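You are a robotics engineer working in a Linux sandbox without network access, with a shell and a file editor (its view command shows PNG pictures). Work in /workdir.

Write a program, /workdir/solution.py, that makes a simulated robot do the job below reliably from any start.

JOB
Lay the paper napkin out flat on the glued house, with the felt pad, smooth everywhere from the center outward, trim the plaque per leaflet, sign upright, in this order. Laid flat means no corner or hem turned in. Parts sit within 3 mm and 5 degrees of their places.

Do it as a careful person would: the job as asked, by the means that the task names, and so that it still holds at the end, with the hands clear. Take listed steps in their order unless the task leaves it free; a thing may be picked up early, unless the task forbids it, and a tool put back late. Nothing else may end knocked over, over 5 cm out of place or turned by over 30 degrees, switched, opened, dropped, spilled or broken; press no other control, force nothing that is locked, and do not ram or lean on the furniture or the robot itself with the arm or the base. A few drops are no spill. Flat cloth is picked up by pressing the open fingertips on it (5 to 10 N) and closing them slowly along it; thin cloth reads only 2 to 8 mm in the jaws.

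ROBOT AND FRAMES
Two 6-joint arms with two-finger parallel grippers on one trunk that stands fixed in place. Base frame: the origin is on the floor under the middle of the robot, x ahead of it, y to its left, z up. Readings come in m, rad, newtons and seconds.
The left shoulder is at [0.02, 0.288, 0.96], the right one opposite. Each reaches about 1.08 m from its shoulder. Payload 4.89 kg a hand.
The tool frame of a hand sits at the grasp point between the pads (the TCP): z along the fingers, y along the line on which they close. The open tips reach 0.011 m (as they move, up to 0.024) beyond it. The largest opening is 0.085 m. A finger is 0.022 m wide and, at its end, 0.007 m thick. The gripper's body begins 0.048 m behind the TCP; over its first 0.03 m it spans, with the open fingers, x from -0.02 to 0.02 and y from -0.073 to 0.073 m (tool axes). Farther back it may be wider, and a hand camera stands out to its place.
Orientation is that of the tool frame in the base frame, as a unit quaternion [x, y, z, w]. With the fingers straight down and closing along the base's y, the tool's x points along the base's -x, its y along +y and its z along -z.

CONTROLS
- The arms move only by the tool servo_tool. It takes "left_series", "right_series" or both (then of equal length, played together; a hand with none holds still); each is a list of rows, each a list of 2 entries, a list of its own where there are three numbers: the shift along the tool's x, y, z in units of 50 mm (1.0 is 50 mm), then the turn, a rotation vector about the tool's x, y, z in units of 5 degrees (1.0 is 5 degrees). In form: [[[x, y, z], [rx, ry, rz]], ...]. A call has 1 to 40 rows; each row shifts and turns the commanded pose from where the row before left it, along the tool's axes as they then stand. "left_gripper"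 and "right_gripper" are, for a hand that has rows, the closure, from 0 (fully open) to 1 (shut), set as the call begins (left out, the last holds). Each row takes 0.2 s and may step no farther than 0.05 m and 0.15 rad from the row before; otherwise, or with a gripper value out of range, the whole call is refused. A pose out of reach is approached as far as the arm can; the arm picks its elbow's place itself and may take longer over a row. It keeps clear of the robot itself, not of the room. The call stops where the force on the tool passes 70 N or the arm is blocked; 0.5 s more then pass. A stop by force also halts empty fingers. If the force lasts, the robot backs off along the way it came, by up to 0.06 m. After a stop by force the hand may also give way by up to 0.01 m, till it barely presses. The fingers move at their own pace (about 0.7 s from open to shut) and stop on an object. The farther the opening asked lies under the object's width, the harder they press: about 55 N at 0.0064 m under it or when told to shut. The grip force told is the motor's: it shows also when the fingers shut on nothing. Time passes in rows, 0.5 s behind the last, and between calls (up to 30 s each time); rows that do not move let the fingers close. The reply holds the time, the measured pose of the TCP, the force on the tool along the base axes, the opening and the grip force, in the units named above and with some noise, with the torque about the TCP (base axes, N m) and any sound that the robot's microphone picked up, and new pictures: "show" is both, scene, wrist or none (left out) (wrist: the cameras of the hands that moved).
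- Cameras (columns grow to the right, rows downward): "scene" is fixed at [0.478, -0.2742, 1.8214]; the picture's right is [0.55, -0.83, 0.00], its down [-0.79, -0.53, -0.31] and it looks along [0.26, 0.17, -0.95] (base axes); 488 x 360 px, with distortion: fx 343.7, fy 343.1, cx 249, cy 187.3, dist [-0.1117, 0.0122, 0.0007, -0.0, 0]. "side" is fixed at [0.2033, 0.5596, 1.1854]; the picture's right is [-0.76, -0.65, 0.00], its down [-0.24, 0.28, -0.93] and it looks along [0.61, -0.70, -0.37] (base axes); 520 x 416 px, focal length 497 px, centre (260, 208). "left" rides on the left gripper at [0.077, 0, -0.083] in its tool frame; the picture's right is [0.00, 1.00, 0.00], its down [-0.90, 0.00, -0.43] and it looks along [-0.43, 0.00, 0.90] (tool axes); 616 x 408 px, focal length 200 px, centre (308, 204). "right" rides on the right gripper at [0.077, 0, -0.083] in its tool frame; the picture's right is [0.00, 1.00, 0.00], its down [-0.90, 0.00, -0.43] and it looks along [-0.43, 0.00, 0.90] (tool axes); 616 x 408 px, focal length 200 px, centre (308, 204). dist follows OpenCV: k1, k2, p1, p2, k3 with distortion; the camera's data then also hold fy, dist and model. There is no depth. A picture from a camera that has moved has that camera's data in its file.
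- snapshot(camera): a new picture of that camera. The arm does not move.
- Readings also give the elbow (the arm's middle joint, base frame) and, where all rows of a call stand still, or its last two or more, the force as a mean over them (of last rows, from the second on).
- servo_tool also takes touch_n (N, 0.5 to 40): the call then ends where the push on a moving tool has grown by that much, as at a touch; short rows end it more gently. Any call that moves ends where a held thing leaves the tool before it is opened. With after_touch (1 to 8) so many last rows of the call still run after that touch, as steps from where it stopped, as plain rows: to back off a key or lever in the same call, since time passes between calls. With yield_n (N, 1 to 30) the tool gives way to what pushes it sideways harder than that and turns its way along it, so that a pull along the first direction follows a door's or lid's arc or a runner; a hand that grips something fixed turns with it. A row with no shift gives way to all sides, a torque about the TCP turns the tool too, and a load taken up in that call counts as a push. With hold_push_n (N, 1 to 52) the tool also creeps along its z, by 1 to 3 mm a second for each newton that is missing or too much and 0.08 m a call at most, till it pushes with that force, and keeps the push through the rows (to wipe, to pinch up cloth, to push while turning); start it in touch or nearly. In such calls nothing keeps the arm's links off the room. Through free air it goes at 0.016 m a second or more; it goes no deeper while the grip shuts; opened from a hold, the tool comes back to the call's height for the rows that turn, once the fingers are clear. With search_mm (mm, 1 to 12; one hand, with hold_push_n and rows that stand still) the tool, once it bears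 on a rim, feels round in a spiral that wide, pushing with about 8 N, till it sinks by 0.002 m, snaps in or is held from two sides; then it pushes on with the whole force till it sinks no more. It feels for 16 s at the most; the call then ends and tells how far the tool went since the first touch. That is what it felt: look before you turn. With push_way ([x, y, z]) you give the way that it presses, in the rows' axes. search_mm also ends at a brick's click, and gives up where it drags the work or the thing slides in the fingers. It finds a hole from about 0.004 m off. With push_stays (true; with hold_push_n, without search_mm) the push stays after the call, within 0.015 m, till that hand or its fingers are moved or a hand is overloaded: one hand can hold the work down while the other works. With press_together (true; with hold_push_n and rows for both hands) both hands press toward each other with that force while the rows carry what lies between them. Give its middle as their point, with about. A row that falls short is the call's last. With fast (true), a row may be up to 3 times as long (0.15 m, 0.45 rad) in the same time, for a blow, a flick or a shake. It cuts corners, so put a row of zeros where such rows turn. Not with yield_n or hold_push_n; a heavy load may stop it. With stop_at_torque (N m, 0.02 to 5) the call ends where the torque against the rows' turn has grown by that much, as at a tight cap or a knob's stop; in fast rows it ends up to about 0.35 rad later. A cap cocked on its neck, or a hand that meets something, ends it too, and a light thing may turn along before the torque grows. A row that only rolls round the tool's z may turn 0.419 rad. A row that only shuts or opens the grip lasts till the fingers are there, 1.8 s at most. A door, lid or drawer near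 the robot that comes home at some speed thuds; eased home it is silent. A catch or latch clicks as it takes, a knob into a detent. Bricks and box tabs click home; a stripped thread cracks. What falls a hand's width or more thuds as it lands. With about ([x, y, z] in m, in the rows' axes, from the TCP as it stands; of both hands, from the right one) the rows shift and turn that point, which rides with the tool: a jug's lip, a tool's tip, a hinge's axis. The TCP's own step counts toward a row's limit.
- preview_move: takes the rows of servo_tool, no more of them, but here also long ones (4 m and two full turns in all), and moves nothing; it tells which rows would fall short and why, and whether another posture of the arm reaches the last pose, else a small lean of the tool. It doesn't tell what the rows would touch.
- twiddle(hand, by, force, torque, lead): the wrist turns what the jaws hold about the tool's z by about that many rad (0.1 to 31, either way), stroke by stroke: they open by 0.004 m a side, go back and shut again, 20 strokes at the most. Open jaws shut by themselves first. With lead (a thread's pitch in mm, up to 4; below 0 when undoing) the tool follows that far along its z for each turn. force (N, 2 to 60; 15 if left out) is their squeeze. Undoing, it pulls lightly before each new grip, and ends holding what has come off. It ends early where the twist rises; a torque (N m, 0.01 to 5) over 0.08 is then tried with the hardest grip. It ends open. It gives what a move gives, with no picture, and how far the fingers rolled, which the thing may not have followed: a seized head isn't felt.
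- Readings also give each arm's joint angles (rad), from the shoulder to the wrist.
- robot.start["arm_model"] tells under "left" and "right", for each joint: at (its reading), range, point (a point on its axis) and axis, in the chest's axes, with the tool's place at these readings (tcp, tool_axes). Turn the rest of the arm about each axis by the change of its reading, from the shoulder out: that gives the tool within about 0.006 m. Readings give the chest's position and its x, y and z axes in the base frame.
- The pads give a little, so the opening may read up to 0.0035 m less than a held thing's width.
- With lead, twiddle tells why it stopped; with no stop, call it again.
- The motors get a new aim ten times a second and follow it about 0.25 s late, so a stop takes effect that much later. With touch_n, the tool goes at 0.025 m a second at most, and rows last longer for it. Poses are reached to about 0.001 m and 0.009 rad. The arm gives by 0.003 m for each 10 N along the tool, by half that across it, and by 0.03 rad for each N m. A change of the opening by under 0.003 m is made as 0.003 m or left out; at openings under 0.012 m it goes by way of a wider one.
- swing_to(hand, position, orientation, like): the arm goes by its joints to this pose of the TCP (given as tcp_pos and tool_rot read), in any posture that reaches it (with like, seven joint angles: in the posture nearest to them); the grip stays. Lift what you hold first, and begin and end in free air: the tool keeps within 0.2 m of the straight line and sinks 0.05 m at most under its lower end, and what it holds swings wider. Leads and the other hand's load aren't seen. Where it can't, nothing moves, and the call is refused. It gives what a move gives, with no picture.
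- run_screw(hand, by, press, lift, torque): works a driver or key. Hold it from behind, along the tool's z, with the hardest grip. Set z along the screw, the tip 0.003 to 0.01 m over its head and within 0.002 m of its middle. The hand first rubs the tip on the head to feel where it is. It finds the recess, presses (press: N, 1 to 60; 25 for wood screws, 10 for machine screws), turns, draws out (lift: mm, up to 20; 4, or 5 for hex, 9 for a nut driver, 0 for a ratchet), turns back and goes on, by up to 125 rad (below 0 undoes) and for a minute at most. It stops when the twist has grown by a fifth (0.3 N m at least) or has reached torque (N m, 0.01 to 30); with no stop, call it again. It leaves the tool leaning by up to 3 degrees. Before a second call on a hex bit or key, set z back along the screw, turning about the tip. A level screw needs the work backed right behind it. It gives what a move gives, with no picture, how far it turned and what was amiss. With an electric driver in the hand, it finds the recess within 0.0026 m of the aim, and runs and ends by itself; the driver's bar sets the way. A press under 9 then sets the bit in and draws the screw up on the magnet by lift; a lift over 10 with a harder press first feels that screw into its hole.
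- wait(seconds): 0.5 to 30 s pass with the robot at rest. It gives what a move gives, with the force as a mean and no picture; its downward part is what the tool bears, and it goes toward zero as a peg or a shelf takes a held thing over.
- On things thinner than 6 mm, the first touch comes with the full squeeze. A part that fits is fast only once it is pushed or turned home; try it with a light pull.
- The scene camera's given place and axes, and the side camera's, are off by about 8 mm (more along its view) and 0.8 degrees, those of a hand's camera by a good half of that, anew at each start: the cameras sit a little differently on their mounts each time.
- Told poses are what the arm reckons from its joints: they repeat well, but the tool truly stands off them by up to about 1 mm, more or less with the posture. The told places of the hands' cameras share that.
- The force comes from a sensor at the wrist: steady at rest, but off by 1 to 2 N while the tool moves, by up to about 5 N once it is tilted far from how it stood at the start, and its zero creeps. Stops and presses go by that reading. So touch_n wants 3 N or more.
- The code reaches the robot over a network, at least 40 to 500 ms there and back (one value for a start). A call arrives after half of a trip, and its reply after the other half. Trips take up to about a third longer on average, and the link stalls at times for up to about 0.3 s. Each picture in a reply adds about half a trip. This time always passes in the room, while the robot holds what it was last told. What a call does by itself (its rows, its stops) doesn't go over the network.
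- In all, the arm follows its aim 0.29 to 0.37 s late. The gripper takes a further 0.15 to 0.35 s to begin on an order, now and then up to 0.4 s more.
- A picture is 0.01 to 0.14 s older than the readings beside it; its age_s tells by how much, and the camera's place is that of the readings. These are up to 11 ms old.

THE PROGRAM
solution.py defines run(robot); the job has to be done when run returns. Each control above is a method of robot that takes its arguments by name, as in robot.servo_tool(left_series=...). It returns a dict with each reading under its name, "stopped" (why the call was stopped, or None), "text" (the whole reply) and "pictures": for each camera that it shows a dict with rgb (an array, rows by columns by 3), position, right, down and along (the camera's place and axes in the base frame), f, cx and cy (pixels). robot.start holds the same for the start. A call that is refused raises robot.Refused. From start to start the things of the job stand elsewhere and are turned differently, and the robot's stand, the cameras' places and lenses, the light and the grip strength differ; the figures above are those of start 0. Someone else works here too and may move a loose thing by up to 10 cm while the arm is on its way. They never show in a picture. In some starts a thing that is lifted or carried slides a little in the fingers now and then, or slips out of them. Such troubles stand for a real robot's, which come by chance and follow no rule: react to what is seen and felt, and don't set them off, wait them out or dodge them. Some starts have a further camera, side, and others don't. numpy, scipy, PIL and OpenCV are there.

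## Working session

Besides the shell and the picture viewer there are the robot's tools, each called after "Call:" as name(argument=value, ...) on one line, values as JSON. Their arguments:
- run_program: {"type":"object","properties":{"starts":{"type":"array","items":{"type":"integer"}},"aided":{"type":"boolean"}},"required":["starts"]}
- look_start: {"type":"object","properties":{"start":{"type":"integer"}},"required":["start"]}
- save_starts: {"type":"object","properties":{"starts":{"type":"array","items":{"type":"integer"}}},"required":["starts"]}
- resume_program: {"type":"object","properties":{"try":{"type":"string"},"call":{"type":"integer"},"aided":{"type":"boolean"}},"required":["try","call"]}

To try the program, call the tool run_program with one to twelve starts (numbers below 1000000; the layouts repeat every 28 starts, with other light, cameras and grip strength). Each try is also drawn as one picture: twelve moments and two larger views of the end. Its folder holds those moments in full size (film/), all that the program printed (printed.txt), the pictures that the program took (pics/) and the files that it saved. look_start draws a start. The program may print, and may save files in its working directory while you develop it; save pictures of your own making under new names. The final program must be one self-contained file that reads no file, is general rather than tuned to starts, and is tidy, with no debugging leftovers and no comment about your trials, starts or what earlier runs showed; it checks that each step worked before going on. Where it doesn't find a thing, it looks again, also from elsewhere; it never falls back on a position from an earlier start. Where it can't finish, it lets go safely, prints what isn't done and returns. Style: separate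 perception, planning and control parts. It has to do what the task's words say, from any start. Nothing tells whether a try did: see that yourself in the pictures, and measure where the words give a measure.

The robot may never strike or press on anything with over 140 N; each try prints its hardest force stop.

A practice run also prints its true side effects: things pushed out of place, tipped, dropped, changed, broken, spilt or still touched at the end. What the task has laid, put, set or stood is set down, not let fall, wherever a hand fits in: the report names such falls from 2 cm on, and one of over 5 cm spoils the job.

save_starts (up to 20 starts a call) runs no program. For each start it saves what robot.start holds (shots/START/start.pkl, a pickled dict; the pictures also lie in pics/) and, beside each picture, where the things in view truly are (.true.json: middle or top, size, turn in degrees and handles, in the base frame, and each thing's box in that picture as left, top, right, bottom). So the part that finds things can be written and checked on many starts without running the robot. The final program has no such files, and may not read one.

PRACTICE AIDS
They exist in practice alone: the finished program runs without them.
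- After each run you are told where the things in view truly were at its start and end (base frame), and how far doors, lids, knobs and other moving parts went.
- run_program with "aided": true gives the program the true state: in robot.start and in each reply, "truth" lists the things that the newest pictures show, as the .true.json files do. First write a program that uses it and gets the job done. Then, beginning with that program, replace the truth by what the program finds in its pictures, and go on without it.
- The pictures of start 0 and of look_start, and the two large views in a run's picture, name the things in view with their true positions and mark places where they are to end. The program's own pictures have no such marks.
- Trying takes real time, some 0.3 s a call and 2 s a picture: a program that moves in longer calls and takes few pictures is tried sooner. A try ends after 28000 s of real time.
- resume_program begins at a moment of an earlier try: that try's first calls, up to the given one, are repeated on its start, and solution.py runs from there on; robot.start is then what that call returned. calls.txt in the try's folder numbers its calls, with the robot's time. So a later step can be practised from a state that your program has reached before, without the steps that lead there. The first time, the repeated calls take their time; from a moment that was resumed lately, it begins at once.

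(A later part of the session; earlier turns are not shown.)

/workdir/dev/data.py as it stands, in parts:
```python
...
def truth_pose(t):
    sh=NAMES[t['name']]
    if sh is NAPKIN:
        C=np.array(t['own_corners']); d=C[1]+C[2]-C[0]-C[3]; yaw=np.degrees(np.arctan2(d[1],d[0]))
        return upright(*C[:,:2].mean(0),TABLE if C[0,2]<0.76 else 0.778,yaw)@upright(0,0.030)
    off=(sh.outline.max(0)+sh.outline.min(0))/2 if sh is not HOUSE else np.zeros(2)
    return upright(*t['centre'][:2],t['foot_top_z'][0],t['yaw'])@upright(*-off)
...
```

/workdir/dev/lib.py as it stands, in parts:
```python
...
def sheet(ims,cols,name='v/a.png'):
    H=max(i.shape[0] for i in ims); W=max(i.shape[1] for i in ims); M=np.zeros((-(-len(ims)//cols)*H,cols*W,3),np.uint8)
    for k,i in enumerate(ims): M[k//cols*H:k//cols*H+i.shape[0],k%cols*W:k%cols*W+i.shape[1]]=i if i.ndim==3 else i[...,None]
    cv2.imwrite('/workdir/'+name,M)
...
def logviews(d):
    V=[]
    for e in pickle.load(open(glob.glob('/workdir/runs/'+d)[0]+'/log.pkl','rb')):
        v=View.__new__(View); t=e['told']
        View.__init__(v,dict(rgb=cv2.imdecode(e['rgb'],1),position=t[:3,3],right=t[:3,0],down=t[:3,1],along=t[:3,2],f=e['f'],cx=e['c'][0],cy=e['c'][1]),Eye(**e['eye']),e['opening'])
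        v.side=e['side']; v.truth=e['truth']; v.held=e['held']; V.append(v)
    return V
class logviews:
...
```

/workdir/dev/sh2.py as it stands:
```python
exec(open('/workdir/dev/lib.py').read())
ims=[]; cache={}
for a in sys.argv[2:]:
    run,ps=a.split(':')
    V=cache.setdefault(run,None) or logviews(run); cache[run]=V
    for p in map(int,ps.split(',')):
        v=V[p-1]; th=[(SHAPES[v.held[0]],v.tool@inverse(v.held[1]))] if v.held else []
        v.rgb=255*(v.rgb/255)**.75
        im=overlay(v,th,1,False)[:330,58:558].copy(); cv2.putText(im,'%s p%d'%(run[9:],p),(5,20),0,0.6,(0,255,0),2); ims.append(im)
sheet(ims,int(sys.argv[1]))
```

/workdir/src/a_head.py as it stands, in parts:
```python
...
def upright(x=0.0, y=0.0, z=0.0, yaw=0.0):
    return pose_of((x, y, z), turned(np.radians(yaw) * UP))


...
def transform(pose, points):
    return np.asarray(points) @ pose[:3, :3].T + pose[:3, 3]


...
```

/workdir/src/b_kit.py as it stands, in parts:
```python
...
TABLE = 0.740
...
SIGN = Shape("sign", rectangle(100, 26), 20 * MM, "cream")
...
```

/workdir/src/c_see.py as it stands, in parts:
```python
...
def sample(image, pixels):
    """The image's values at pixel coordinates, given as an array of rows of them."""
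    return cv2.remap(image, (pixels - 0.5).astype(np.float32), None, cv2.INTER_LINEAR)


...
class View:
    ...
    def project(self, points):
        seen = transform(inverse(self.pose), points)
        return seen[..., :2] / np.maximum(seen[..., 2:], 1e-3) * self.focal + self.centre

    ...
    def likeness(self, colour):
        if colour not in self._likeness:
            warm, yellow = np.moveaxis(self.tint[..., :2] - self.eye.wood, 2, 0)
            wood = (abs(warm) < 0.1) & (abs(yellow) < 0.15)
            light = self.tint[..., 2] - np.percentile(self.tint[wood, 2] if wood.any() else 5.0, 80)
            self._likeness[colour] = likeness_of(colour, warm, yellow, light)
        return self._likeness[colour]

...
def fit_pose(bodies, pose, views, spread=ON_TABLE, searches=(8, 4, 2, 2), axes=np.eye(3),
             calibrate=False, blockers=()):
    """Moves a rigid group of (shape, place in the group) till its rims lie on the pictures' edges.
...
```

```bash
cd /workdir; cat src/c_see.py
```

```text
# ======================================================================================
# Perception
# ======================================================================================

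@dataclass(eq=False)
class Eye:
    """What is learnt about one hand's camera: how it truly sits, and the tint it gives the table."""
    mount: np.ndarray
    error: np.ndarray = field(default_factory=lambda: np.eye(4))
    wood: np.ndarray = None


@dataclass(frozen=True)
class Area:
    """A rectangle in a plane, cut into square cells; rows run along y."""
    low: tuple
    high: tuple
    cell: float

    @classmethod
    def around(cls, centre, reach, cell):
        return cls(tuple(centre[:2] - reach), tuple(centre[:2] + reach), cell)

    @property
    def points(self):
        x, y = (np.arange(low, high + 1e-9, self.cell) for low, high in zip(self.low, self.high))
        return np.stack(np.meshgrid(x, y), axis=-1)

    @property
    def spots(self):
        return self.points.reshape(-1, 2)

    def index(self, points):
        return (np.asarray(points)[..., :2] - self.low) / self.cell


WORKTOP = Area((0.54, -0.72), (1.10, 0.56), 2 * MM)


def ramp(value, zero, one):
    return np.clip((value - zero) / (one - zero), 0, 1)


def likeness_of(colour, warm, yellow, light):
    """How much a tint (log red/green, log green/blue, log green, over the table's) is a colour."""
    grey = ramp(yellow, -0.14, -0.28) * ramp(warm, -0.50, -0.36)
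    recipes = {
        "red": lambda: ramp(warm, 0.18, 0.48),
        "green": lambda: ramp(warm, -0.22, -0.44) * ramp(yellow, -0.30, -0.20),
        "teal": lambda: ramp(warm, -0.22, -0.46) * ramp(yellow, -0.08, -0.20) * ramp(yellow, -0.6, -0.45),
        "gold": lambda: ramp(yellow, 0.10, 0.34),
        "blue": lambda: ramp(yellow, -0.22, -0.44) * ramp(warm, 0.1, -0.1) * ramp(warm - yellow, -0.1, 0.1),
        "dark": lambda: np.maximum(grey * ramp(light, -0.25, -0.55), ramp(light, -1.15, -1.55))
        * ramp(abs(warm + 0.16), 0.34, 0.22),
        "cream": lambda: ramp(yellow, -0.12, -0.24) * ramp(warm, -0.42, -0.30) * ramp(light, -0.8, -0.45),
        "white": lambda: grey * ramp(warm, 0.02, -0.08) * ramp(light, -0.8, -0.45),
        "checked": lambda: grey * ramp(warm, 0.1, 0.0) * ramp(yellow, -0.6, -0.48),
        "board": lambda: ramp(yellow + warm + 0.3 * light, -0.02, -0.32),
        "table": lambda: ramp(abs(yellow - 0.02), 0.20, 0.12) * ramp(abs(warm), 0.13, 0.08)
        * ramp(light - cv2.medianBlur(np.uint8(50 * light + 150), 31) / 50 + 3, -0.45, -0.30),
    }
    return recipes[colour]().astype(np.float32)


def camera_pose(picture):
    axes = np.column_stack([picture["right"], picture["down"], picture["along"]])
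    return pose_of(picture["position"], Rotation.from_matrix(axes).as_matrix())


def sample(image, pixels):
    """The image's values at pixel coordinates, given as an array of rows of them."""
    return cv2.remap(image, (pixels - 0.5).astype(np.float32), None, cv2.INTER_LINEAR)


def fill(image, corners, value=1):
    cv2.fillPoly(image, [np.round(np.clip(corners, -4e3, 4e3) * 16).astype(np.int32)], value, shift=4)


class View:
    """One picture of a hand's camera."""

    def __init__(self, picture, eye, opening):
        self.eye, self.opening = eye, opening
        self.rgb = picture["rgb"].astype(np.float32)
        self.told = camera_pose(picture)
        self.focal, self.centre = picture["f"], np.array([picture["cx"], picture["cy"]])
        logs = np.log(cv2.GaussianBlur(self.rgb, (0, 0), 0.7) + 8)
        self.tint = np.dstack([logs[..., 0] - logs[..., 1], logs[..., 1] - logs[..., 2], logs[..., 1]])
        self._likeness = {}

    @property
    def pose(self):
        return self.told @ self.eye.error

    @property
    def tool(self):
        return self.told @ inverse(self.eye.mount)

    def project(self, points):
        seen = transform(inverse(self.pose), points)
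        return seen[..., :2] / np.maximum(seen[..., 2:], 1e-3) * self.focal + self.centre

    def clear(self, margin=3, blockers=()):
        """Where the picture isn't hidden by the hand or by any (shape, pose) of the blockers."""
        hand = np.zeros(self.rgb.shape[:2], np.uint8)
        hand[[0, -1]] = hand[:, [0, -1]] = 1
        for shape, pose in blockers:
            hand |= silhouette(shape, pose, self)
        for box in hand_boxes(self.opening)[:-2]:
            corners = box_corners(box)
            corners[:, 2] = np.maximum(corners[:, 2], -0.1)
            pixels = self.project(transform(self.tool, corners)).astype(np.float32)
            fill(hand, cv2.convexHull(pixels)[:, 0] - 0.5)
        return 1 - cv2.dilate(hand, np.ones((2 * margin + 1,) * 2, np.uint8))

    def likeness(self, colour):
        if colour not in self._likeness:
            warm, yellow = np.moveaxis(self.tint[..., :2] - self.eye.wood, 2, 0)
            wood = (abs(warm) < 0.1) & (abs(yellow) < 0.15)
            light = self.tint[..., 2] - np.percentile(self.tint[wood, 2] if wood.any() else 5.0, 80)
            self._likeness[colour] = likeness_of(colour, warm, yellow, light)
        return self._likeness[colour]

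    def pixels_of(self, area, plane):
        """Where the cells of an area in the xy plane of a pose lie in the picture."""
        points = area.points
        return self.project(transform(plane, np.dstack([points, np.zeros(points.shape[:2])])))


def table_tint(views):
    """The commonest tint on the worktop, which is that of the table's wood."""
    area = replace(WORKTOP, cell=5 * MM)
    tints = []
    for view in views:
        pixels = view.pixels_of(area, upright(z=TABLE))
        tints.append(sample(view.tint, pixels)[sample(view.clear(12), pixels) > 0][:, :2])
    tints = np.vstack(tints)
    tints = tints[tints.sum(1) > np.percentile(tints.sum(1), 40)]
    middle = np.median(tints, axis=0)
    return np.median(tints[np.linalg.norm(tints - middle, axis=1) < 0.1], axis=0)


def draw_prism(image, pixels):
    """Fills the picture of a prism, given by its bottom corners and then its top corners."""
    bottom, top = np.split(pixels, 2)
    for face in (bottom, top, *np.stack([bottom, top, np.roll(top, 1, 0), np.roll(bottom, 1, 0)], 1)):
        fill(image, face)


def silhouette(shape, pose, view):
    mask = np.zeros(view.rgb.shape[:2], np.uint8)
    draw_prism(mask, view.project(transform(pose, shape.corners)) - 0.5)
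    return mask


def contour(shape, pose, view, clear):
    """Points on the visible rim of a shape, with their pixels and the outward normals there."""
    eye = transform(inverse(pose), view.pose[:3, 3])
    here, ahead = shape.outline, np.roll(shape.outline, -1, axis=0)
    outward = unit(ahead - here) @ [[0, -1], [1, 0]]
    facing = ((eye[:2] - here) * outward).sum(1) > 0
    edges = []
    for a, b, normal, faces, last in zip(here, ahead, outward, facing, np.roll(facing, 1)):
        if faces != (eye[2] > shape.height):
            edges.append(([*a, shape.height], [*b, shape.height], [*-normal, -1]))
        if faces != (eye[2] < shape.base):
            edges.append(([*a, shape.base], [*b, shape.base], [*-normal, 1]))
        if faces != last:
            edges.append(([*a, shape.base], [*a, shape.height], [*unit(b - a), 0]))
    points, along, inward = [], [], []
    for a, b, inside in np.array(edges):
        length = np.linalg.norm(b - a)
        count = int(length * view.focal / np.linalg.norm((a + b) / 2 - eye) / 2.5) + 1
        points.append(a + (np.arange(count)[:, None] + 0.5) / count * (b - a))
        along.append(np.tile((b - a) / length, (count, 1)))
        inward.append(np.tile(inside, (count, 1)))
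    points, along, inward = (np.vstack(part) for part in (points, along, inward))
    pixels, ahead, within = (view.project(transform(pose, points + 0.1 * MM * step))
                             for step in (0, along, inward))
    normals = unit(ahead - pixels + 1e-9) @ [[0, -1], [1, 0]]
    normals *= -np.sign(((within - pixels) * normals).sum(1, keepdims=True))
    beside = np.stack([pixels, pixels + 2.5 * normals], axis=1)
    shown = sample(clear, beside).all(1) & (sample(silhouette(shape, pose, view), beside)[:, 1] == 0)
    return points[shown], pixels[shown], normals[shown]


def find_edges(view, colour, pixels, normals, search):
    """How far along each normal the colour ends, and how plainly. A short search is a fine one."""
    step, side = 0.25, 10
    offsets = np.arange(-search - side * step, search + side * step + 0.01, step)
    line = pixels[:, None] + offsets[:, None] * normals[:, None]
    like = sample(view.likeness(colour), line)
    contrast = ndimage.correlate1d(like, np.r_[np.ones(side), 0, -np.ones(side)] / side, axis=1)
    if search > 2:
        plain = contrast * (1 - 0.4 * abs(offsets) / search)
    else:
        tones = sample(view.rgb, line)
        across = unit(tones[:, 4:side + 2].mean(1) - tones[:, -side - 2:-4].mean(1) + 1e-6)
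        plain = -ndimage.gaussian_filter1d((tones * across[:, None]).sum(2), 2.0, axis=1, order=1)
    best = plain[:, side:-side].argmax(1) + side
    before, peak, after = (plain[np.arange(len(best)), best + k] for k in (-1, 0, 1))
    between = np.clip(0.5 * (before - after) / np.minimum(before - 2 * peak + after, -1e-6), -1, 1)
    return offsets[best] + step * between, ramp(contrast[np.arange(len(best)), best], 0.1, 0.4)


@dataclass
class Fit:
    pose: np.ndarray
    support: float  # the share of the visible rim that lies on an edge of the right colour
    length: float   # the visible rim, in points


def best_fit(fits):
    return max(fits, key=lambda fit: fit.support, default=Fit(np.eye(4), 0.0, 0))


FOUND = 0.4  # the least support of a fit that is believed

# How far a thing may well be from where it is thought to be: three shifts, three turns in radians.
ON_TABLE = np.array([20 * MM, 20 * MM, 0, 0, 0, 0.5])
LEVEL = np.array([3 * MM, 3 * MM, 0.2 * MM, 0.002, 0.002, 0.05])
SEATED = np.array([0.3 * MM, 0.3 * MM, 0, 0, 0, 0.005])
ANYHOW = np.array([10 * MM, 10 * MM, 10 * MM, 0.3, 0.3, 0.3])
SLID = np.array([6 * MM, 1 * MM, 6 * MM, 0.01, 0.2, 0.04])


def fit_pose(bodies, pose, views, spread=ON_TABLE, searches=(8, 4, 2, 2), axes=np.eye(3),
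             calibrate=False, blockers=()):
    """Moves a rigid group of (shape, place in the group) till its rims lie on the pictures' edges.

    `spread` is how far it may well be off, in shifts along and turns (radians) about `axes`.
    With `calibrate`, the views are of one camera, and the way it sits is corrected too.
    `blockers` are (shape, pose) of things in front of the group.
    """
    spread = np.r_[spread, np.repeat([8 * MM, 0.015], 3) * calibrate, 0.4]
    total = np.zeros(13)
    for search in searches:
        matches, rim = [], 0
        for view in views:
            clear = view.clear(3, blockers)
            for shape, place in bodies:
                points, pixels, normals = contour(shape, pose @ place, view, clear)
                if len(points):
                    offsets, weights = find_edges(view, shape.colour, pixels, normals, search)
                    edges = pixels + offsets[:, None] * normals
                    matches.append((view, transform(place, points), edges, normals, weights))
                    rim += len(points)
        if rim < 8:
            return Fit(pose, 0.0, rim)
        weights = np.concatenate([match[-1] for match in matches])
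        for _ in range(4):
            misses, slopes = (np.concatenate(part) for part in
                              zip(*(edge_misses(pose, axes, *match[:-1]) for match in matches)))
            misses -= total[12]
            trust = weights / (1 + (misses / (0.3 * search)) ** 2)
            slopes = slopes * spread
            normal = slopes.T @ (slopes * trust[:, None]) + np.eye(13)
            pull = slopes.T @ (trust * misses) + total / np.maximum(spread, 1e-12)
            step = -np.linalg.solve(normal, pull) * spread
            total += step
            pose = pose_of(pose[:3, 3] + axes @ step[:3], turned(axes @ step[3:6]) @ pose[:3, :3])
            if calibrate:
                views[0].eye.error = nudged(views[0].eye.error, step[6:12])
    return Fit(pose, np.mean(weights * ramp(abs(misses), 1.3, 0.7)), rim)


def edge_misses(pose, axes, view, points, edges, normals):
    """By how many pixels the points miss their edges, and how that changes with the unknowns."""
    arms = points @ pose[:3, :3].T
    seen = transform(inverse(view.pose), arms + pose[:3, 3])
    flat = seen[:, :2] / seen[:, 2:]
    misses = ((flat * view.focal + view.centre - edges) * normals).sum(1)
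    in_camera = np.column_stack([normals, -(normals * flat).sum(1)]) * view.focal / seen[:, 2:]
    in_base = in_camera @ view.pose[:3, :3].T
    return misses, np.column_stack([in_base @ axes, np.cross(arms, in_base) @ axes, -in_camera,
                                    -np.cross(seen, in_camera), -np.ones(len(seen))])


def colour_map(colour, views, area, z):
    """The likeness to a colour on a level plane, from the views that look down on it best."""
    total = weight = 1e-9
    for view in views:
        pixels = view.pixels_of(area, upright(z=z))
        aside = np.linalg.norm(area.points - view.pose[:2, 3], axis=2) / (view.pose[2, 3] - z)
        share = sample(view.clear(), pixels) / (1 + aside ** 2) ** 5
        total, weight = total + share * sample(view.likeness(colour), pixels), weight + share
    return (total / weight * (weight > 1e-8)).astype(np.float32)


def covered(shape, pose, area, margin):
    """The cells of an area that lie under a thing or within a margin of it."""
    mask = np.zeros(area.points.shape[:2], np.uint8)
    draw_prism(mask, area.index(transform(pose, shape.corners)))
    return cv2.distanceTransform(1 - mask, cv2.DIST_L2, 3) * area.cell <= margin


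def stencil(shape, pose, cell):
    """Weights that answer to a shape's footprint and to its lack just round it."""
    corners = transform(pose, shape.corners)[:, :2] / cell
    half = int(abs(corners).max()) + 7
    inside = np.zeros((2 * half + 1,) * 2, np.uint8)
    draw_prism(inside, corners + half)
    gap = cv2.distanceTransform(1 - inside, cv2.DIST_L2, 3) * cell
    border = (gap > 2 * MM) & (gap < 10 * MM)
    return (inside / inside.sum() - border / border.sum()).astype(np.float32)


def sightings(shape, views, area, floor=TABLE, rest=np.eye(4), count=3, avoid=()):
    """The likeliest poses of a shape that lies in a given way on a floor, the best first.

    `avoid` holds the (shape, pose) of other things, which it is not to be mistaken for.
    """
    heights = transform(rest, shape.corners)[:, 2]
    evidence = colour_map(shape.colour, views, area, floor + (heights.min() + heights.max()) / 2)
    yaws = np.arange(0, 360 / (shape.symmetry if tilt_of(rest) < 1 else 1), 8.0)
    answers = np.array([cv2.filter2D(evidence, -1, stencil(shape, upright(yaw=yaw) @ rest, area.cell),
                                     borderType=cv2.BORDER_CONSTANT) for yaw in yaws])
    best, points, found = answers.max(0), area.points, []
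    for other, pose in avoid:
        best[covered(other, pose, area, 3 * MM)] = 0
    for _ in range(count):
        row, column = np.unravel_index(best.argmax(), best.shape)
        if best[row, column] < 0.25:
            break
        window = np.s_[max(row - 8, 0):row + 9, max(column - 8, 0):column + 9]
        by_yaw = answers[(slice(None), *window)].reshape(len(yaws), -1)
        peaks = by_yaw.max(1)
        peaks[peaks < ndimage.maximum_filter1d(peaks, 5, mode="wrap")] = 0
        starts = [upright(*points[window].reshape(-1, 2)[by_yaw[k].argmax()], floor, yaws[k])
                  for k in np.argsort(-peaks)[:4] if peaks[k] > 0.7 * peaks.max()]
        near = nearest_views(views, starts[0])
        fit = best_fit(fit_pose([(shape, rest)], start, near) for start in starts)
        fit = Fit(fit.pose @ rest, fit.support * ramp(peaks.max(), -0.6, 1), fit.length)
        if all(distance(fit.pose, other.pose) > 15 * MM for other in found):
            found.append(fit)
        best[covered(shape, starts[0] @ rest, area, 10 * MM)] = 0
    return sorted(found, key=lambda fit: -fit.support)


def find_things(views, plaque):
    """The likeliest pose of each loose thing that shows in the views, as (shape, pose)."""
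    found = []
    for shape in dict.fromkeys(LOOSE):
        count = LOOSE.count(shape)
        fits = sightings(shape, views, WORKTOP, count=count + 2, avoid=[(BOARD, plaque), *found])
        found += [(shape, fit.pose) for fit in fits[:count]]
    return found


def find_again(shape, views, area, solids, sure=0.7):
    """Sightings of a thing in any of its rests on the table, the board or the house, the best first.

    `solids` are the (shape, pose) of the board, the house and then all the other things.
    A sighting with the support `sure` ends the search.
    """
    found = []
    rests = shape.rests if shape is CHIMNEY else shape.rests[:-1]  # the others keep their outline when overturned
    for rest, (level, floor) in itertools.product(rests, enumerate((0, BOARD_TOP, HOUSE_TOP))):
        for fit in sightings(shape, views, area, TABLE + floor, rest, 2, avoid=solids[level:]):
            under, pose = solids[max(level - 1, 0)]
            if not level or outline_distance(under.outline, (inverse(pose) @ fit.pose)[None, :2, 3]) < 0:
                found.append(fit)
        if any(fit.support > sure for fit in found):
            break
    note("again", shape.name, [("%.2f t%.0f" % (fit.support, tilt_of(fit.pose)), truth_error(shape, fit.pose)) for fit in sorted(found, key=lambda fit: -fit.support)[:2]])
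    return sorted(found, key=lambda fit: -fit.support)


def find_upset(shape, views, area, solids):
    """The best fit, in views from several sides, of a thing that may have toppled or lean on something."""
    alike = [(other, pose) for other, pose in solids if other is shape]
    fit_from = partial(fit_pose, [(shape, np.eye(4))], views=views, blockers=alike)
    starts = [fit.pose for fit in find_again(shape, views, area, solids, sure=1)[:5]]
    level = best_fit(fit_from(start) for start in starts)
    free = best_fit(fit_from(raised(start, height), spread=ANYHOW, searches=(14, 10, 6, 4, 2, 2))
                    for start in starts for height in (0, 8 * MM))
    note("upset %.2f %.2f" % (level.support, free.support), truth_error(shape, level.pose), truth_error(shape, free.pose), "%.0f %.0f" % (tilt_of(level.pose), tilt_of(free.pose)))
    return free if free.support > level.support + 0.1 else level


def find_plaque(assembly, guess, view, blockers):
    """The plaque with all that is on it, where it was or else a hand's width or so from there."""
    def fit_from(shift):
        return fit_pose(assembly, shifted(guess, (*shift, 0)), [view], searches=(14, 8, 4, 2, 2),
                        blockers=blockers)
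    fit = fit_from((0, 0))
    if fit.support > FOUND:
        return fit
    return best_fit(map(fit_from, Area.around(np.zeros(2), 0.1, 0.025).spots))


def fit_held(shape, guess, view, alike):
    """The pose of a thing in the fingers. It is taken to sit level unless it has plainly slid.

    `alike` are the (shape, pose) of things behind it that have its colour.
    """
    fit_from = partial(fit_pose, [(shape, np.eye(4))], views=[view], blockers=alike)
    level = fit_from(guess, spread=LEVEL, searches=(12, 6, 3, 2, 2))
    starts = [shifted(guess, (along * view.tool[:3, 0] - down * UP) * MM)
              for along in (-6, 0, 6) for down in (0, 4, 8)]
    slid = best_fit(fit_from(start, spread=SLID, searches=(8, 4, 2, 2), axes=view.tool[:3, :3])
                    for start in starts)
    note("held", shape.name, "%.2f %.2f" % (level.support, slid.support), brief(inverse(guess) @ level.pose), brief(inverse(guess) @ slid.pose))
    if distance(level.pose, guess) > 3 * MM and level.support < 0.6:
        level = Fit(guess, 0.0, 0)
    has_slid = shape is not PAD and slid.support > max(level.support + 0.05, 0.7) and (
        slid.support > level.support + 0.12 or angle_between(slid.pose, guess) > 4)
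    fit = slid if has_slid else level
    return replace(fit, pose=read_marking(DISC, fit.pose, view)) if shape is DISC else fit


def nearest_views(views, pose, count=2):
    def remoteness(view):
        shown = sample(view.clear(10), view.project(pose[None, None, :3, 3]))[0, 0]
        return distance(view.pose, pose) + (not shown)
    return sorted(views, key=remoteness)[:count]


def top_face(shape, pose, view, area):
    """The green channel of a part's top, laid out in the part's own axes."""
    return sample(view.rgb[..., 1], view.pixels_of(area, pose @ upright(z=shape.height)))


def snowflake_arms(pose, view):
    """How plainly six light arms show on the disc, and how they are turned, as a complex number."""
    area = Area.around(np.zeros(2), 17 * MM, 0.5 * MM)
    spots = area.points @ [1, 1j]
    ring = (abs(spots) > 12 * MM) & (abs(spots) < 16.5 * MM)
    light = top_face(DISC, pose, view, area)[ring]
    return ((light - light.mean()) * np.exp(6j * np.angle(spots[ring] / 1j))).sum() / (light.sum() + 1)


def read_marking(shape, pose, view):
    """The pose turned so that the lettering or the snowflake stands upright in it."""
    if shape is SIGN:
        area = Area((-40 * MM, -10 * MM), (40 * MM, 10 * MM), 0.5 * MM)
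        letters = np.zeros(area.points.shape[:2], np.float32)
        cv2.polylines(letters, [np.int32(area.index(stroke)) for stroke in LETTERS], False, 1, 3)
        letters = cv2.GaussianBlur(letters, (0, 0), 2)
        face = top_face(shape, pose, view, area)
        ink = cv2.GaussianBlur(face, (0, 0), 10) - face
        return pose @ upright(yaw=180 * ((ink * letters).sum() < (ink[::-1, ::-1] * letters).sum()))
    if shape is DISC:
        return pose @ upright(yaw=np.degrees(np.angle(snowflake_arms(pose, view))) / 6)
    return pose


def is_upside_down(shape, pose, view, holder=np.eye(4)):
    """Whether the view shows a thing's bottom where its top was thought to be. A hand may be holding it.

    Peg holes and the pad's felt are on the bottom; the snowflake and the sign's letters are on top.
    """
    def seen(image, points):
        return sample(image, view.project(transform(pose, points)[None]))[0]
    if shape in HOLES:
        holes = at_height(HOLES[shape], shape.height)
        hole = max(holes, key=lambda hole: np.linalg.norm(transform(pose, hole) - holder[:3, 3]))
        spots = hole + at_height(Area.around(np.zeros(2), 4 * MM, 0.5 * MM).spots, 0)
        step, tint = 6 * MM * np.eye(3)[int(shape is not SLAT)], cv2.GaussianBlur(view.tint, (0, 0), 1)
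        before, middle, after = (seen(tint, spots + k * step) for k in (-1, 0, 1))
        glint = (shape is STAR) & (middle[:, 2] > before[:, 2])
        contrast = (((middle - before) * (middle - after)).sum(1) * ~glint).max()
        note("underside %.3f" % max(contrast, 0) ** 0.5)
        return contrast > 0.25 ** 2
    face = shape.top[outline_distance(shape.outline, shape.top[:, :2]) < -3 * MM]
    if shape is PAD:
        return seen(view.likeness(shape.colour), face).mean() < 0.15
    if shape is DISC:
        return abs(snowflake_arms(pose, view)) < 0.03
    note("underside %.3f" % np.ptp(np.percentile(seen(view.tint[..., 0], face), (30, 95))))
    return shape is SIGN and np.ptp(np.percentile(seen(view.tint[..., 0], face), (30, 95))) < 0.08


def sits(place, plaque, view, fitted):
    """Whether the view shows a trimming in its place."""
    shape, expected = place.shape, plaque @ place.pose
    before = [(HOUSE, plaque), *((other.shape, plaque @ other.pose) for other in fitted if other is not place)]
    fit_from = partial(fit_pose, [(shape, np.eye(4))], expected, [view], blockers=before)
    seated, free = fit_from(spread=SEATED, searches=(3, 2, 2)), fit_from(searches=(6, 4, 2, 2))
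    fit = free if free.support > seated.support + 0.15 else seated
    pose = read_marking(shape, fit.pose, view)
    note("  sits", shape.name[:4], "%.2f %d" % (fit.support, fit.length), brief(inverse(expected) @ pose), truth_place(shape, place.pose))
    turn = angle_between(nearest_turned([pose @ turn for turn in shape.turns], expected), expected)
    return fit.support > FOUND and distance(pose, expected) < 3.5 * MM and turn < 3.5


class Print:
    """The napkin's pattern as it showed on the table, by which it is found again on the house."""
    AREA = Area((-54 * MM, -84 * MM), (54 * MM, 84 * MM), 1 * MM)
    SEARCH = Area((-76 * MM, -106 * MM), (76 * MM, 106 * MM), 1 * MM)

    def __init__(self, view, pose):
        self.pattern = self.tones(view, pose, self.AREA)
        self.depth = -outline_distance(GABLE, self.AREA.spots).reshape(self.pattern.shape)

    @staticmethod
    def tones(view, pose, area):
        face = sample(view.rgb[..., 1], view.pixels_of(area, pose @ upright(z=NAPKIN.height)))
        return cv2.GaussianBlur(np.log(face + 30), (0, 0), 1.5)

    @staticmethod
    def evened(tones):
        """The tones with the same contrast everywhere, for the print pales where it lies in the glue."""
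        detail = tones - cv2.GaussianBlur(tones, (0, 0), 4)
        return detail / np.sqrt(cv2.GaussianBlur(detail ** 2, (0, 0), 4) + 0.03 ** 2)

    def match(self, view, guess, mask):
        scores = cv2.matchTemplate(self.evened(self.tones(view, guess, self.SEARCH)), self.evened(self.pattern),
                                   cv2.TM_CCOEFF_NORMED, mask=np.float32(mask))
        scores = cv2.resize(np.nan_to_num(scores, posinf=0), None, fx=3, fy=3, interpolation=cv2.INTER_CUBIC)
        row, column = np.array(np.unravel_index(scores.argmax(), scores.shape)) - len(scores) // 2
        return Fit(guess @ upright(column * MM / 3, row * MM / 3), float(scores.max()), 0)

    def find(self, view, guess, below=np.inf):
        """Where the napkin lies near a pose, judged by what shows of it below some y.

        The support tells how well its pattern shows.
        """
        shown = sample(view.clear(15), view.pixels_of(self.AREA, guess)) > 0
        mask = shown & (self.depth > 2 * MM) & (self.AREA.points[..., 1] < below)
        if mask.mean() < 0.15:
            return Fit(guess, 0.0, 0)
        for yaws in (np.arange(-24, 25, 3), np.arange(-2, 2.1, 0.25)):
            fit = best_fit(self.match(view, guess @ upright(yaw=yaw), mask) for yaw in yaws)
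            guess = fit.pose
        return fit

    def compare(self, view, pose):
        """How well the napkin agrees with its pattern, and how much its worst patch differs.

        Each is about 1 at most: for full agreement, and for a fold.
        """
        inside = self.depth > 5 * MM
        seen, known = ((tones - tones[inside].mean()) / tones[inside].std()
                       for tones in (self.tones(view, pose, self.AREA), self.pattern))
        span = np.ones((9, 9), np.uint8)
        beyond = np.maximum(seen - cv2.dilate(known, span), cv2.erode(known, span) - seen)
        flaw = ndimage.uniform_filter(np.maximum(beyond, 0) * inside, 9).max() / np.ptp(known[inside])
        return (seen * known)[inside].mean(), flaw


def survey_clutter(views, known, plaque):
    """Points on top of whatever stands about besides the known things, and points of bare table.

    What hides the table from most views stands on it: if slim it is taken to be tall, if broad to
    be low, and behind the plaque it is the leaflet, which leans back. A cabinet adjoins the table's
    near right corner.
    """
    area = Area((0.48, -0.85), (1.20, 0.65), 5 * MM)
    levels = np.array([0, 10, 20]) * MM
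    shown, bare = np.zeros((2, len(levels), *area.points.shape[:2]))
    for view in views:
        clear = view.clear(6, known)
        wood = cv2.erode(view.likeness("table"), np.ones((3, 3), np.uint8)) * clear
        for level, z in enumerate(levels):
            pixels = view.pixels_of(area, upright(z=TABLE + z))
            shown[level] += sample(clear, pixels) > 0
            bare[level] += sample(wood, pixels) > 0.5
    x, y = np.moveaxis(area.points, 2, 0)
    front = x[0, first_rise(bare[0], shown[0], abs(y) < 0.45, axis=0)]
    end = y[first_rise(bare[0], shown[0], (x > front) & (x < 1.0), axis=1), 0]
    top = (x > front + 0.012) & (y > end + 0.012)
    hidden = (shown > 4 * bare) & top
    solid = hidden.all(0) & ndimage.binary_opening(hidden[0], np.ones((2, 2)))
    for shape, pose in known:
        solid &= ~covered(shape, pose, area, 22 * MM)
    broad = ndimage.binary_dilation(ndimage.binary_opening(solid, np.ones((7, 7))), iterations=4)
    heights = ndimage.binary_dilation(solid, iterations=2) * np.where(broad, 35 * MM, 70 * MM)
    behind = (x > plaque[0, 3] + 0.13) & (abs(y - plaque[1, 3]) < 0.36)
    leaflet = np.logical_or.accumulate(ndimage.binary_opening(solid & behind, np.ones((5, 3))), 1)
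    heights[behind] = 1.5 * area.cell * np.cumsum(leaflet, axis=1)[behind]
    heights[(x < front + 0.03) & (y < end - 0.01)] = 0.175
    standing = (heights > 0) & (heights < 0.25)
    inland = (x > front + 0.06) & (y > end + 0.06) & (heights == 0)
    return at_height(area.points[standing], TABLE + heights[standing]), area.points[inland]


def first_rise(bare, shown, within, axis):
    """The first column or row of a map at which the table's top begins."""
    share = (bare * within).sum(axis) / np.maximum((shown * within).sum(axis), 40)
    return np.argmax(ndimage.minimum_filter1d(share, 3) > 0.7 * np.percentile(share, 85)) - 1
```

View /workdir/v/a.png

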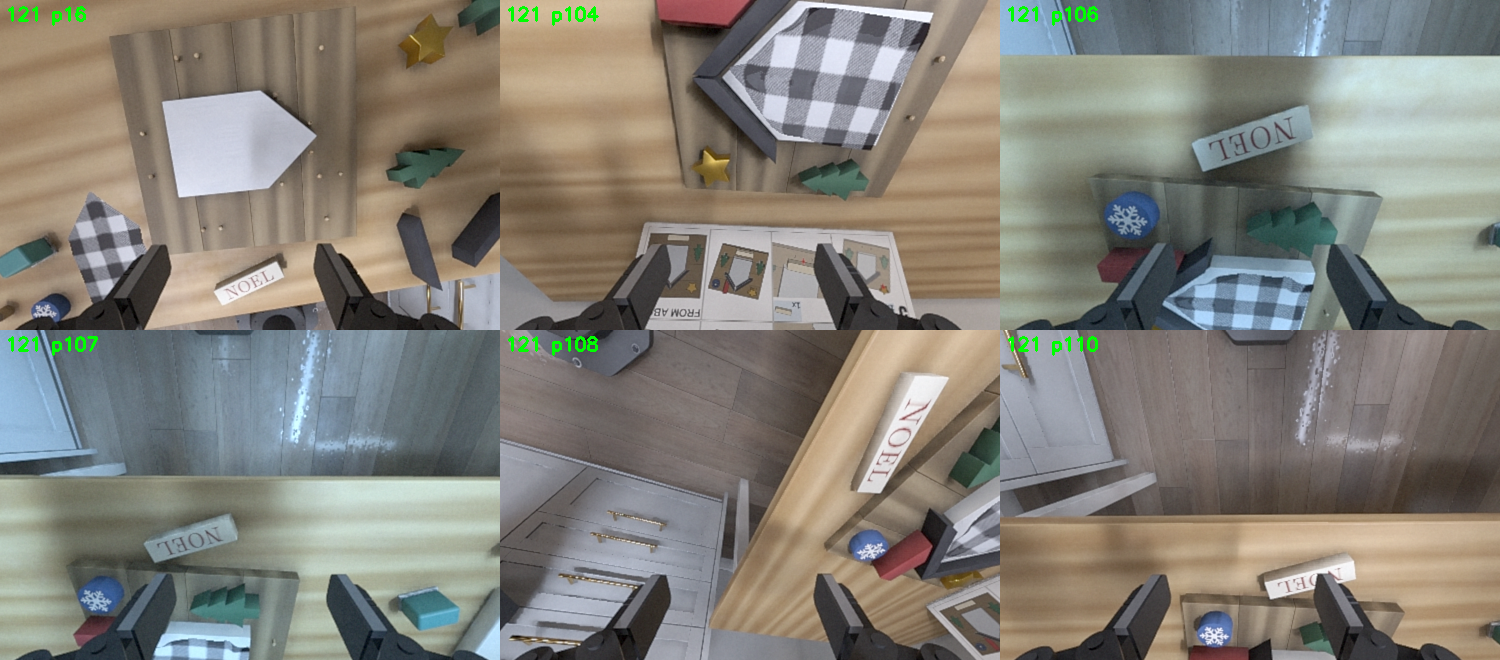

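```bash
cd /workdir; cat > dev/t30.py <<'E'
exec(open('/workdir/dev/lib.py').read())
V=logviews('088_start121'); ims=[]
for p in (106,107,108,110):
    v=V[p-1]; ims.append((v.likeness('cream')*255).astype(np.uint8))
    T=[truth_pose(t) for t in v.truth if t['name']=='noel sign'] if 'truth_pose' in globals() else []
    P=upright(.665,.027,TABLE,-73)
    px=v.project(transform(P,SIGN.top)[None])
    warm,yellow=np.moveaxis(v.tint[...,:2]-v.eye.wood,2,0); wood=(abs(warm)<.1)&(abs(yellow)<.15); light=v.tint[...,2]-np.percentile(v.tint[wood,2],80)
    f=fit_pose([(SIGN,np.eye(4))],P,[v])
    print(p,v.side,v.eye.wood,[np.percentile(sample(a,px),(20,50,80)).round(2) for a in (warm,yellow,light)],f.support)
sheet(ims,2)
E
python3 dev/t30.py; sed -n 1,30p dev/data.py
```

```text
106 left [-0.061   0.1324] [array([-0.11, -0.09, -0.06]), array([-0.19, -0.18, -0.16]), array([-0.53, -0.4 , -0.24])] 0.8030681782101801
107 left [-0.061   0.1324] [array([-0.11, -0.1 , -0.08]), array([-0.2 , -0.18, -0.16]), array([-0.42, -0.31, -0.21])] 0.5501506831411296
108 right [0.1827 0.2527] [array([-0.17, -0.15, -0.11]), array([-0.26, -0.25, -0.22]), array([0.12, 0.32, 0.42])] 0.5612684538240326
110 right [0.1827 0.2527] [array([-0.17, -0.15, -0.11]), array([-0.26, -0.25, -0.22]), array([0.11, 0.37, 0.48])] 0.5591306059204364
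import pickle,glob,sys
np.set_printoptions(precision=4,suppress=True,linewidth=200)
NAMES={'chimney':CHIMNEY,'roof slat':SLAT,'flat tree':TREE,'star':STAR,'snowflake disc':DISC,'noel sign':SIGN,'felt pad':PAD,'plaque':HOUSE,'paper napkin':NAPKIN}
def truth_pose(t):
    sh=NAMES[t['name']]
    if sh is NAPKIN:
        C=np.array(t['own_corners']); d=C[1]+C[2]-C[0]-C[3]; yaw=np.degrees(np.arctan2(d[1],d[0]))
        return upright(*C[:,:2].mean(0),TABLE if C[0,2]<0.76 else 0.778,yaw)@upright(0,0.030)
    off=(sh.outline.max(0)+sh.outline.min(0))/2 if sh is not HOUSE else np.zeros(2)
    return upright(*t['centre'][:2],t['foot_top_z'][0],t['yaw'])@upright(*-off)
def load(d):
    D=pickle.load(open(d+'/data.pkl','rb')); T={}
    for e in D['log']:
        for t in e['truth']:
            if t['name'] in NAMES: T[(t['name'],tuple(np.round(t['centre'],2)))]=(NAMES[t['name']],truth_pose(t))
    D['things']=list(T.values()); return D
RUNS=sorted(glob.glob('runs/046_*')+glob.glob('runs/047_*'))
```

```bash
cd /workdir; grep -n "" runs/088_start128/notes.txt | sed -n '/SLIP/,$p' | cut -d: -f2- | cut -c1-200 | head -90; python3 dev/sh2.py 3 088_start128:58,62,63,64,70,99
```

```text
 866 p57 SLIP the roof slat slipped from the left hand
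 879 p58 again roof slat [('0.35 t90', '[3.4 15.6 7.0 yaw-180.0 tilt90]'), ('0.24 t90', '[-3.8 -15.7 7.0 yaw-179.8 tilt90]')]
 894 p61 again roof slat [('0.48 t90', '[-1.0 -16.1 7.0 yaw0.1 tilt90]'), ('0.29 t90', '[2.0 15.7 7.0 yaw0.1 tilt90]')]
 894 p61 upset 0.50 0.43 [-1.0 -16.1 7.0 yaw0.1 tilt90] [-1.0 -15.8 4.6 yaw-1.1 tilt90] 90 80
 906 p62 there roof slat 0.41 (2.5 0.0 1.0 | 0.0 -0.5 0.0) [-3.4 -14.8 7.0 yaw-0.4 tilt90]
 914 p62 BLOCKED roof slat
 925 p63 again roof slat [('0.29 t90', '[-1.0 -16.2 7.0 yaw-0.0 tilt90]'), ('0.25 t90', '[4.0 14.4 7.0 yaw-3.1 tilt90]')]
 939 p66 again roof slat [('0.50 t90', '[-1.0 -16.1 7.0 yaw0.1 tilt90]'), ('0.33 t90', '[1.3 15.7 7.0 yaw0.3 tilt90]')]
 939 p66 upset 0.51 0.46 [-1.0 -16.2 7.0 yaw0.1 tilt90] [-1.0 -15.8 5.7 yaw-0.5 tilt90] 90 84
 954 p67 there roof slat 0.30 (1.4 0.0 -1.1 | 0.0 2.5 0.0) [-2.6 -17.1 7.0 yaw2.6 tilt90]
 968 p68 again roof slat [('0.31 t90', '[3.5 15.5 7.0 yaw-179.9 tilt90]'), ('0.19 t90', '[-2.4 -16.7 7.0 yaw177.0 tilt90]')]
 982 p71 again roof slat [('0.31 t90', '[-1.1 -16.4 7.0 yaw0.0 tilt90]'), ('0.22 t90', '[9.0 14.3 7.0 yaw0.1 tilt90]')]
 982 p71 upset 0.52 0.48 [-1.1 -16.3 7.0 yaw0.2 tilt90] [-1.0 -16.0 5.7 yaw-0.4 tilt90] 90 85
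 996 p72 there roof slat 0.28 (1.4 0.0 -0.9 | 0.0 2.6 0.0) [-2.6 -17.0 7.0 yaw2.8 tilt90]
1009 p73 again roof slat [('0.31 t90', '[-1.2 -16.2 7.0 yaw0.1 tilt90]'), ('0.20 t90', '[3.5 14.2 7.0 yaw-3.2 tilt90]')]
1024 p76 again roof slat [('0.30 t90', '[3.3 15.5 7.0 yaw-180.0 tilt90]'), ('0.21 t90', '[3.4 -17.0 7.0 yaw179.9 tilt90]')]
1024 p76 upset 0.51 0.45 [3.2 15.5 7.0 yaw-179.9 tilt90] [3.8 15.5 9.2 yaw179.3 tilt90] 90 97
1036 p77 there roof slat 0.30 (-2.8 0.0 0.7 | 0.0 2.3 0.0) [0.3 15.2 7.0 yaw-177.6 tilt90]
1050 p78 again roof slat [('0.42 t90', '[3.4 15.6 7.0 yaw-179.9 tilt90]'), ('0.27 t90', '[-3.3 -15.8 7.0 yaw179.9 tilt90]')]
1064 p81 again roof slat [('0.31 t90', '[3.5 15.4 7.0 yaw-179.9 tilt90]'), ('0.21 t90', '[4.4 -17.2 7.0 yaw180.0 tilt90]')]
1064 p81 upset 0.52 0.41 [3.4 15.4 7.0 yaw-179.9 tilt90] [4.8 15.0 10.9 yaw178.0 tilt90] 90 103
1077 p82 there roof slat 0.29 (-3.0 0.0 0.5 | 0.0 2.3 0.0) [0.4 15.3 7.0 yaw-177.7 tilt90]
1091 p83 again roof slat [('0.42 t90', '[3.5 15.7 7.0 yaw-179.8 tilt90]'), ('0.28 t90', '[1.2 15.9 7.0 yaw0.3 tilt90]')]
1105 p86 again roof slat [('0.31 t90', '[-1.1 -16.1 7.0 yaw0.0 tilt90]'), ('0.20 t90', '[7.1 14.9 7.0 yaw-0.0 tilt90]')]
1105 p86 upset 0.51 0.46 [-1.1 -16.1 7.0 yaw0.1 tilt90] [-1.1 -15.9 5.8 yaw-0.4 tilt90] 90 85
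1120 p87 there roof slat 0.41 (2.4 0.0 1.2 | 0.0 -0.2 0.0) [-3.3 -14.6 7.0 yaw-0.1 tilt90]
1128 p87 BLOCKED roof slat
1137 p88 again roof slat [('0.30 t90', '[-1.1 -16.2 7.0 yaw-0.0 tilt90]'), ('0.24 t90', '[-2.5 -17.1 7.0 yaw176.7 tilt90]')]
1151 p91 again roof slat [('0.30 t90', '[3.4 15.7 7.0 yaw-180.0 tilt90]'), ('0.21 t90', '[9.1 14.7 7.0 yaw-0.0 tilt90]')]
1151 p91 upset 0.50 0.48 [3.3 15.5 7.0 yaw179.9 tilt90] [3.5 15.6 8.2 yaw179.7 tilt90] 90 94
1151 p91 DRAG roof slat right [ 89.1 -12.6   0. ]
1170 p91 fingers 0.7 [ 0.3 -0.4 -0.3] rot0.2 F[-0.9  0.1  4.1] 
1191 p91 slide [-0.2 -0.3 -0.6] rot0.1 F[-3.9 -0.7  4.4] 
1196 p92 again roof slat [('0.36 t90', '[5.0 -16.3 7.0 yaw179.6 tilt90]'), ('0.24 t90', '[10.2 -17.1 7.0 yaw-0.2 tilt90]')]
1211 p95 again roof slat [('0.35 t90', '[-0.7 -16.0 7.0 yaw-0.3 tilt90]'), ('0.22 t90', '[2.2 15.8 7.0 yaw-0.3 tilt90]')]
1211 p95 upset 0.53 0.54 [-0.8 -15.9 7.0 yaw-0.4 tilt90] [-0.8 -16.0 6.7 yaw-0.4 tilt90] 90 91
1224 p96 there roof slat 0.45 (2.0 0.0 1.1 | 0.0 0.1 0.0) [-2.7 -14.6 7.0 yaw-0.3 tilt90]
1232 p96 BLOCKED roof slat
1242 p97 again roof slat [('0.25 t90', '[3.4 13.5 7.0 yaw-3.9 tilt90]'), ('0.20 t90', '[4.5 12.0 7.0 yaw175.7 tilt90]')]
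1256 p100 again roof slat [('0.48 t90', '[4.0 15.8 7.0 yaw179.6 tilt90]'), ('0.35 t90', '[2.9 15.9 7.0 yaw-0.3 tilt90]')]
1256 p100 upset 0.52 0.54 [3.9 15.7 7.0 yaw179.6 tilt90] [4.0 15.6 5.9 yaw179.6 tilt90] 90 89
1270 p101 there roof slat 0.48 (-2.5 0.0 -1.0 | 0.0 0.0 0.0) [1.6 17.1 7.0 yaw179.7 tilt90]
1279 p101 BLOCKED roof slat
1279 p101 TROUBLE the roof slat could not be taken
```

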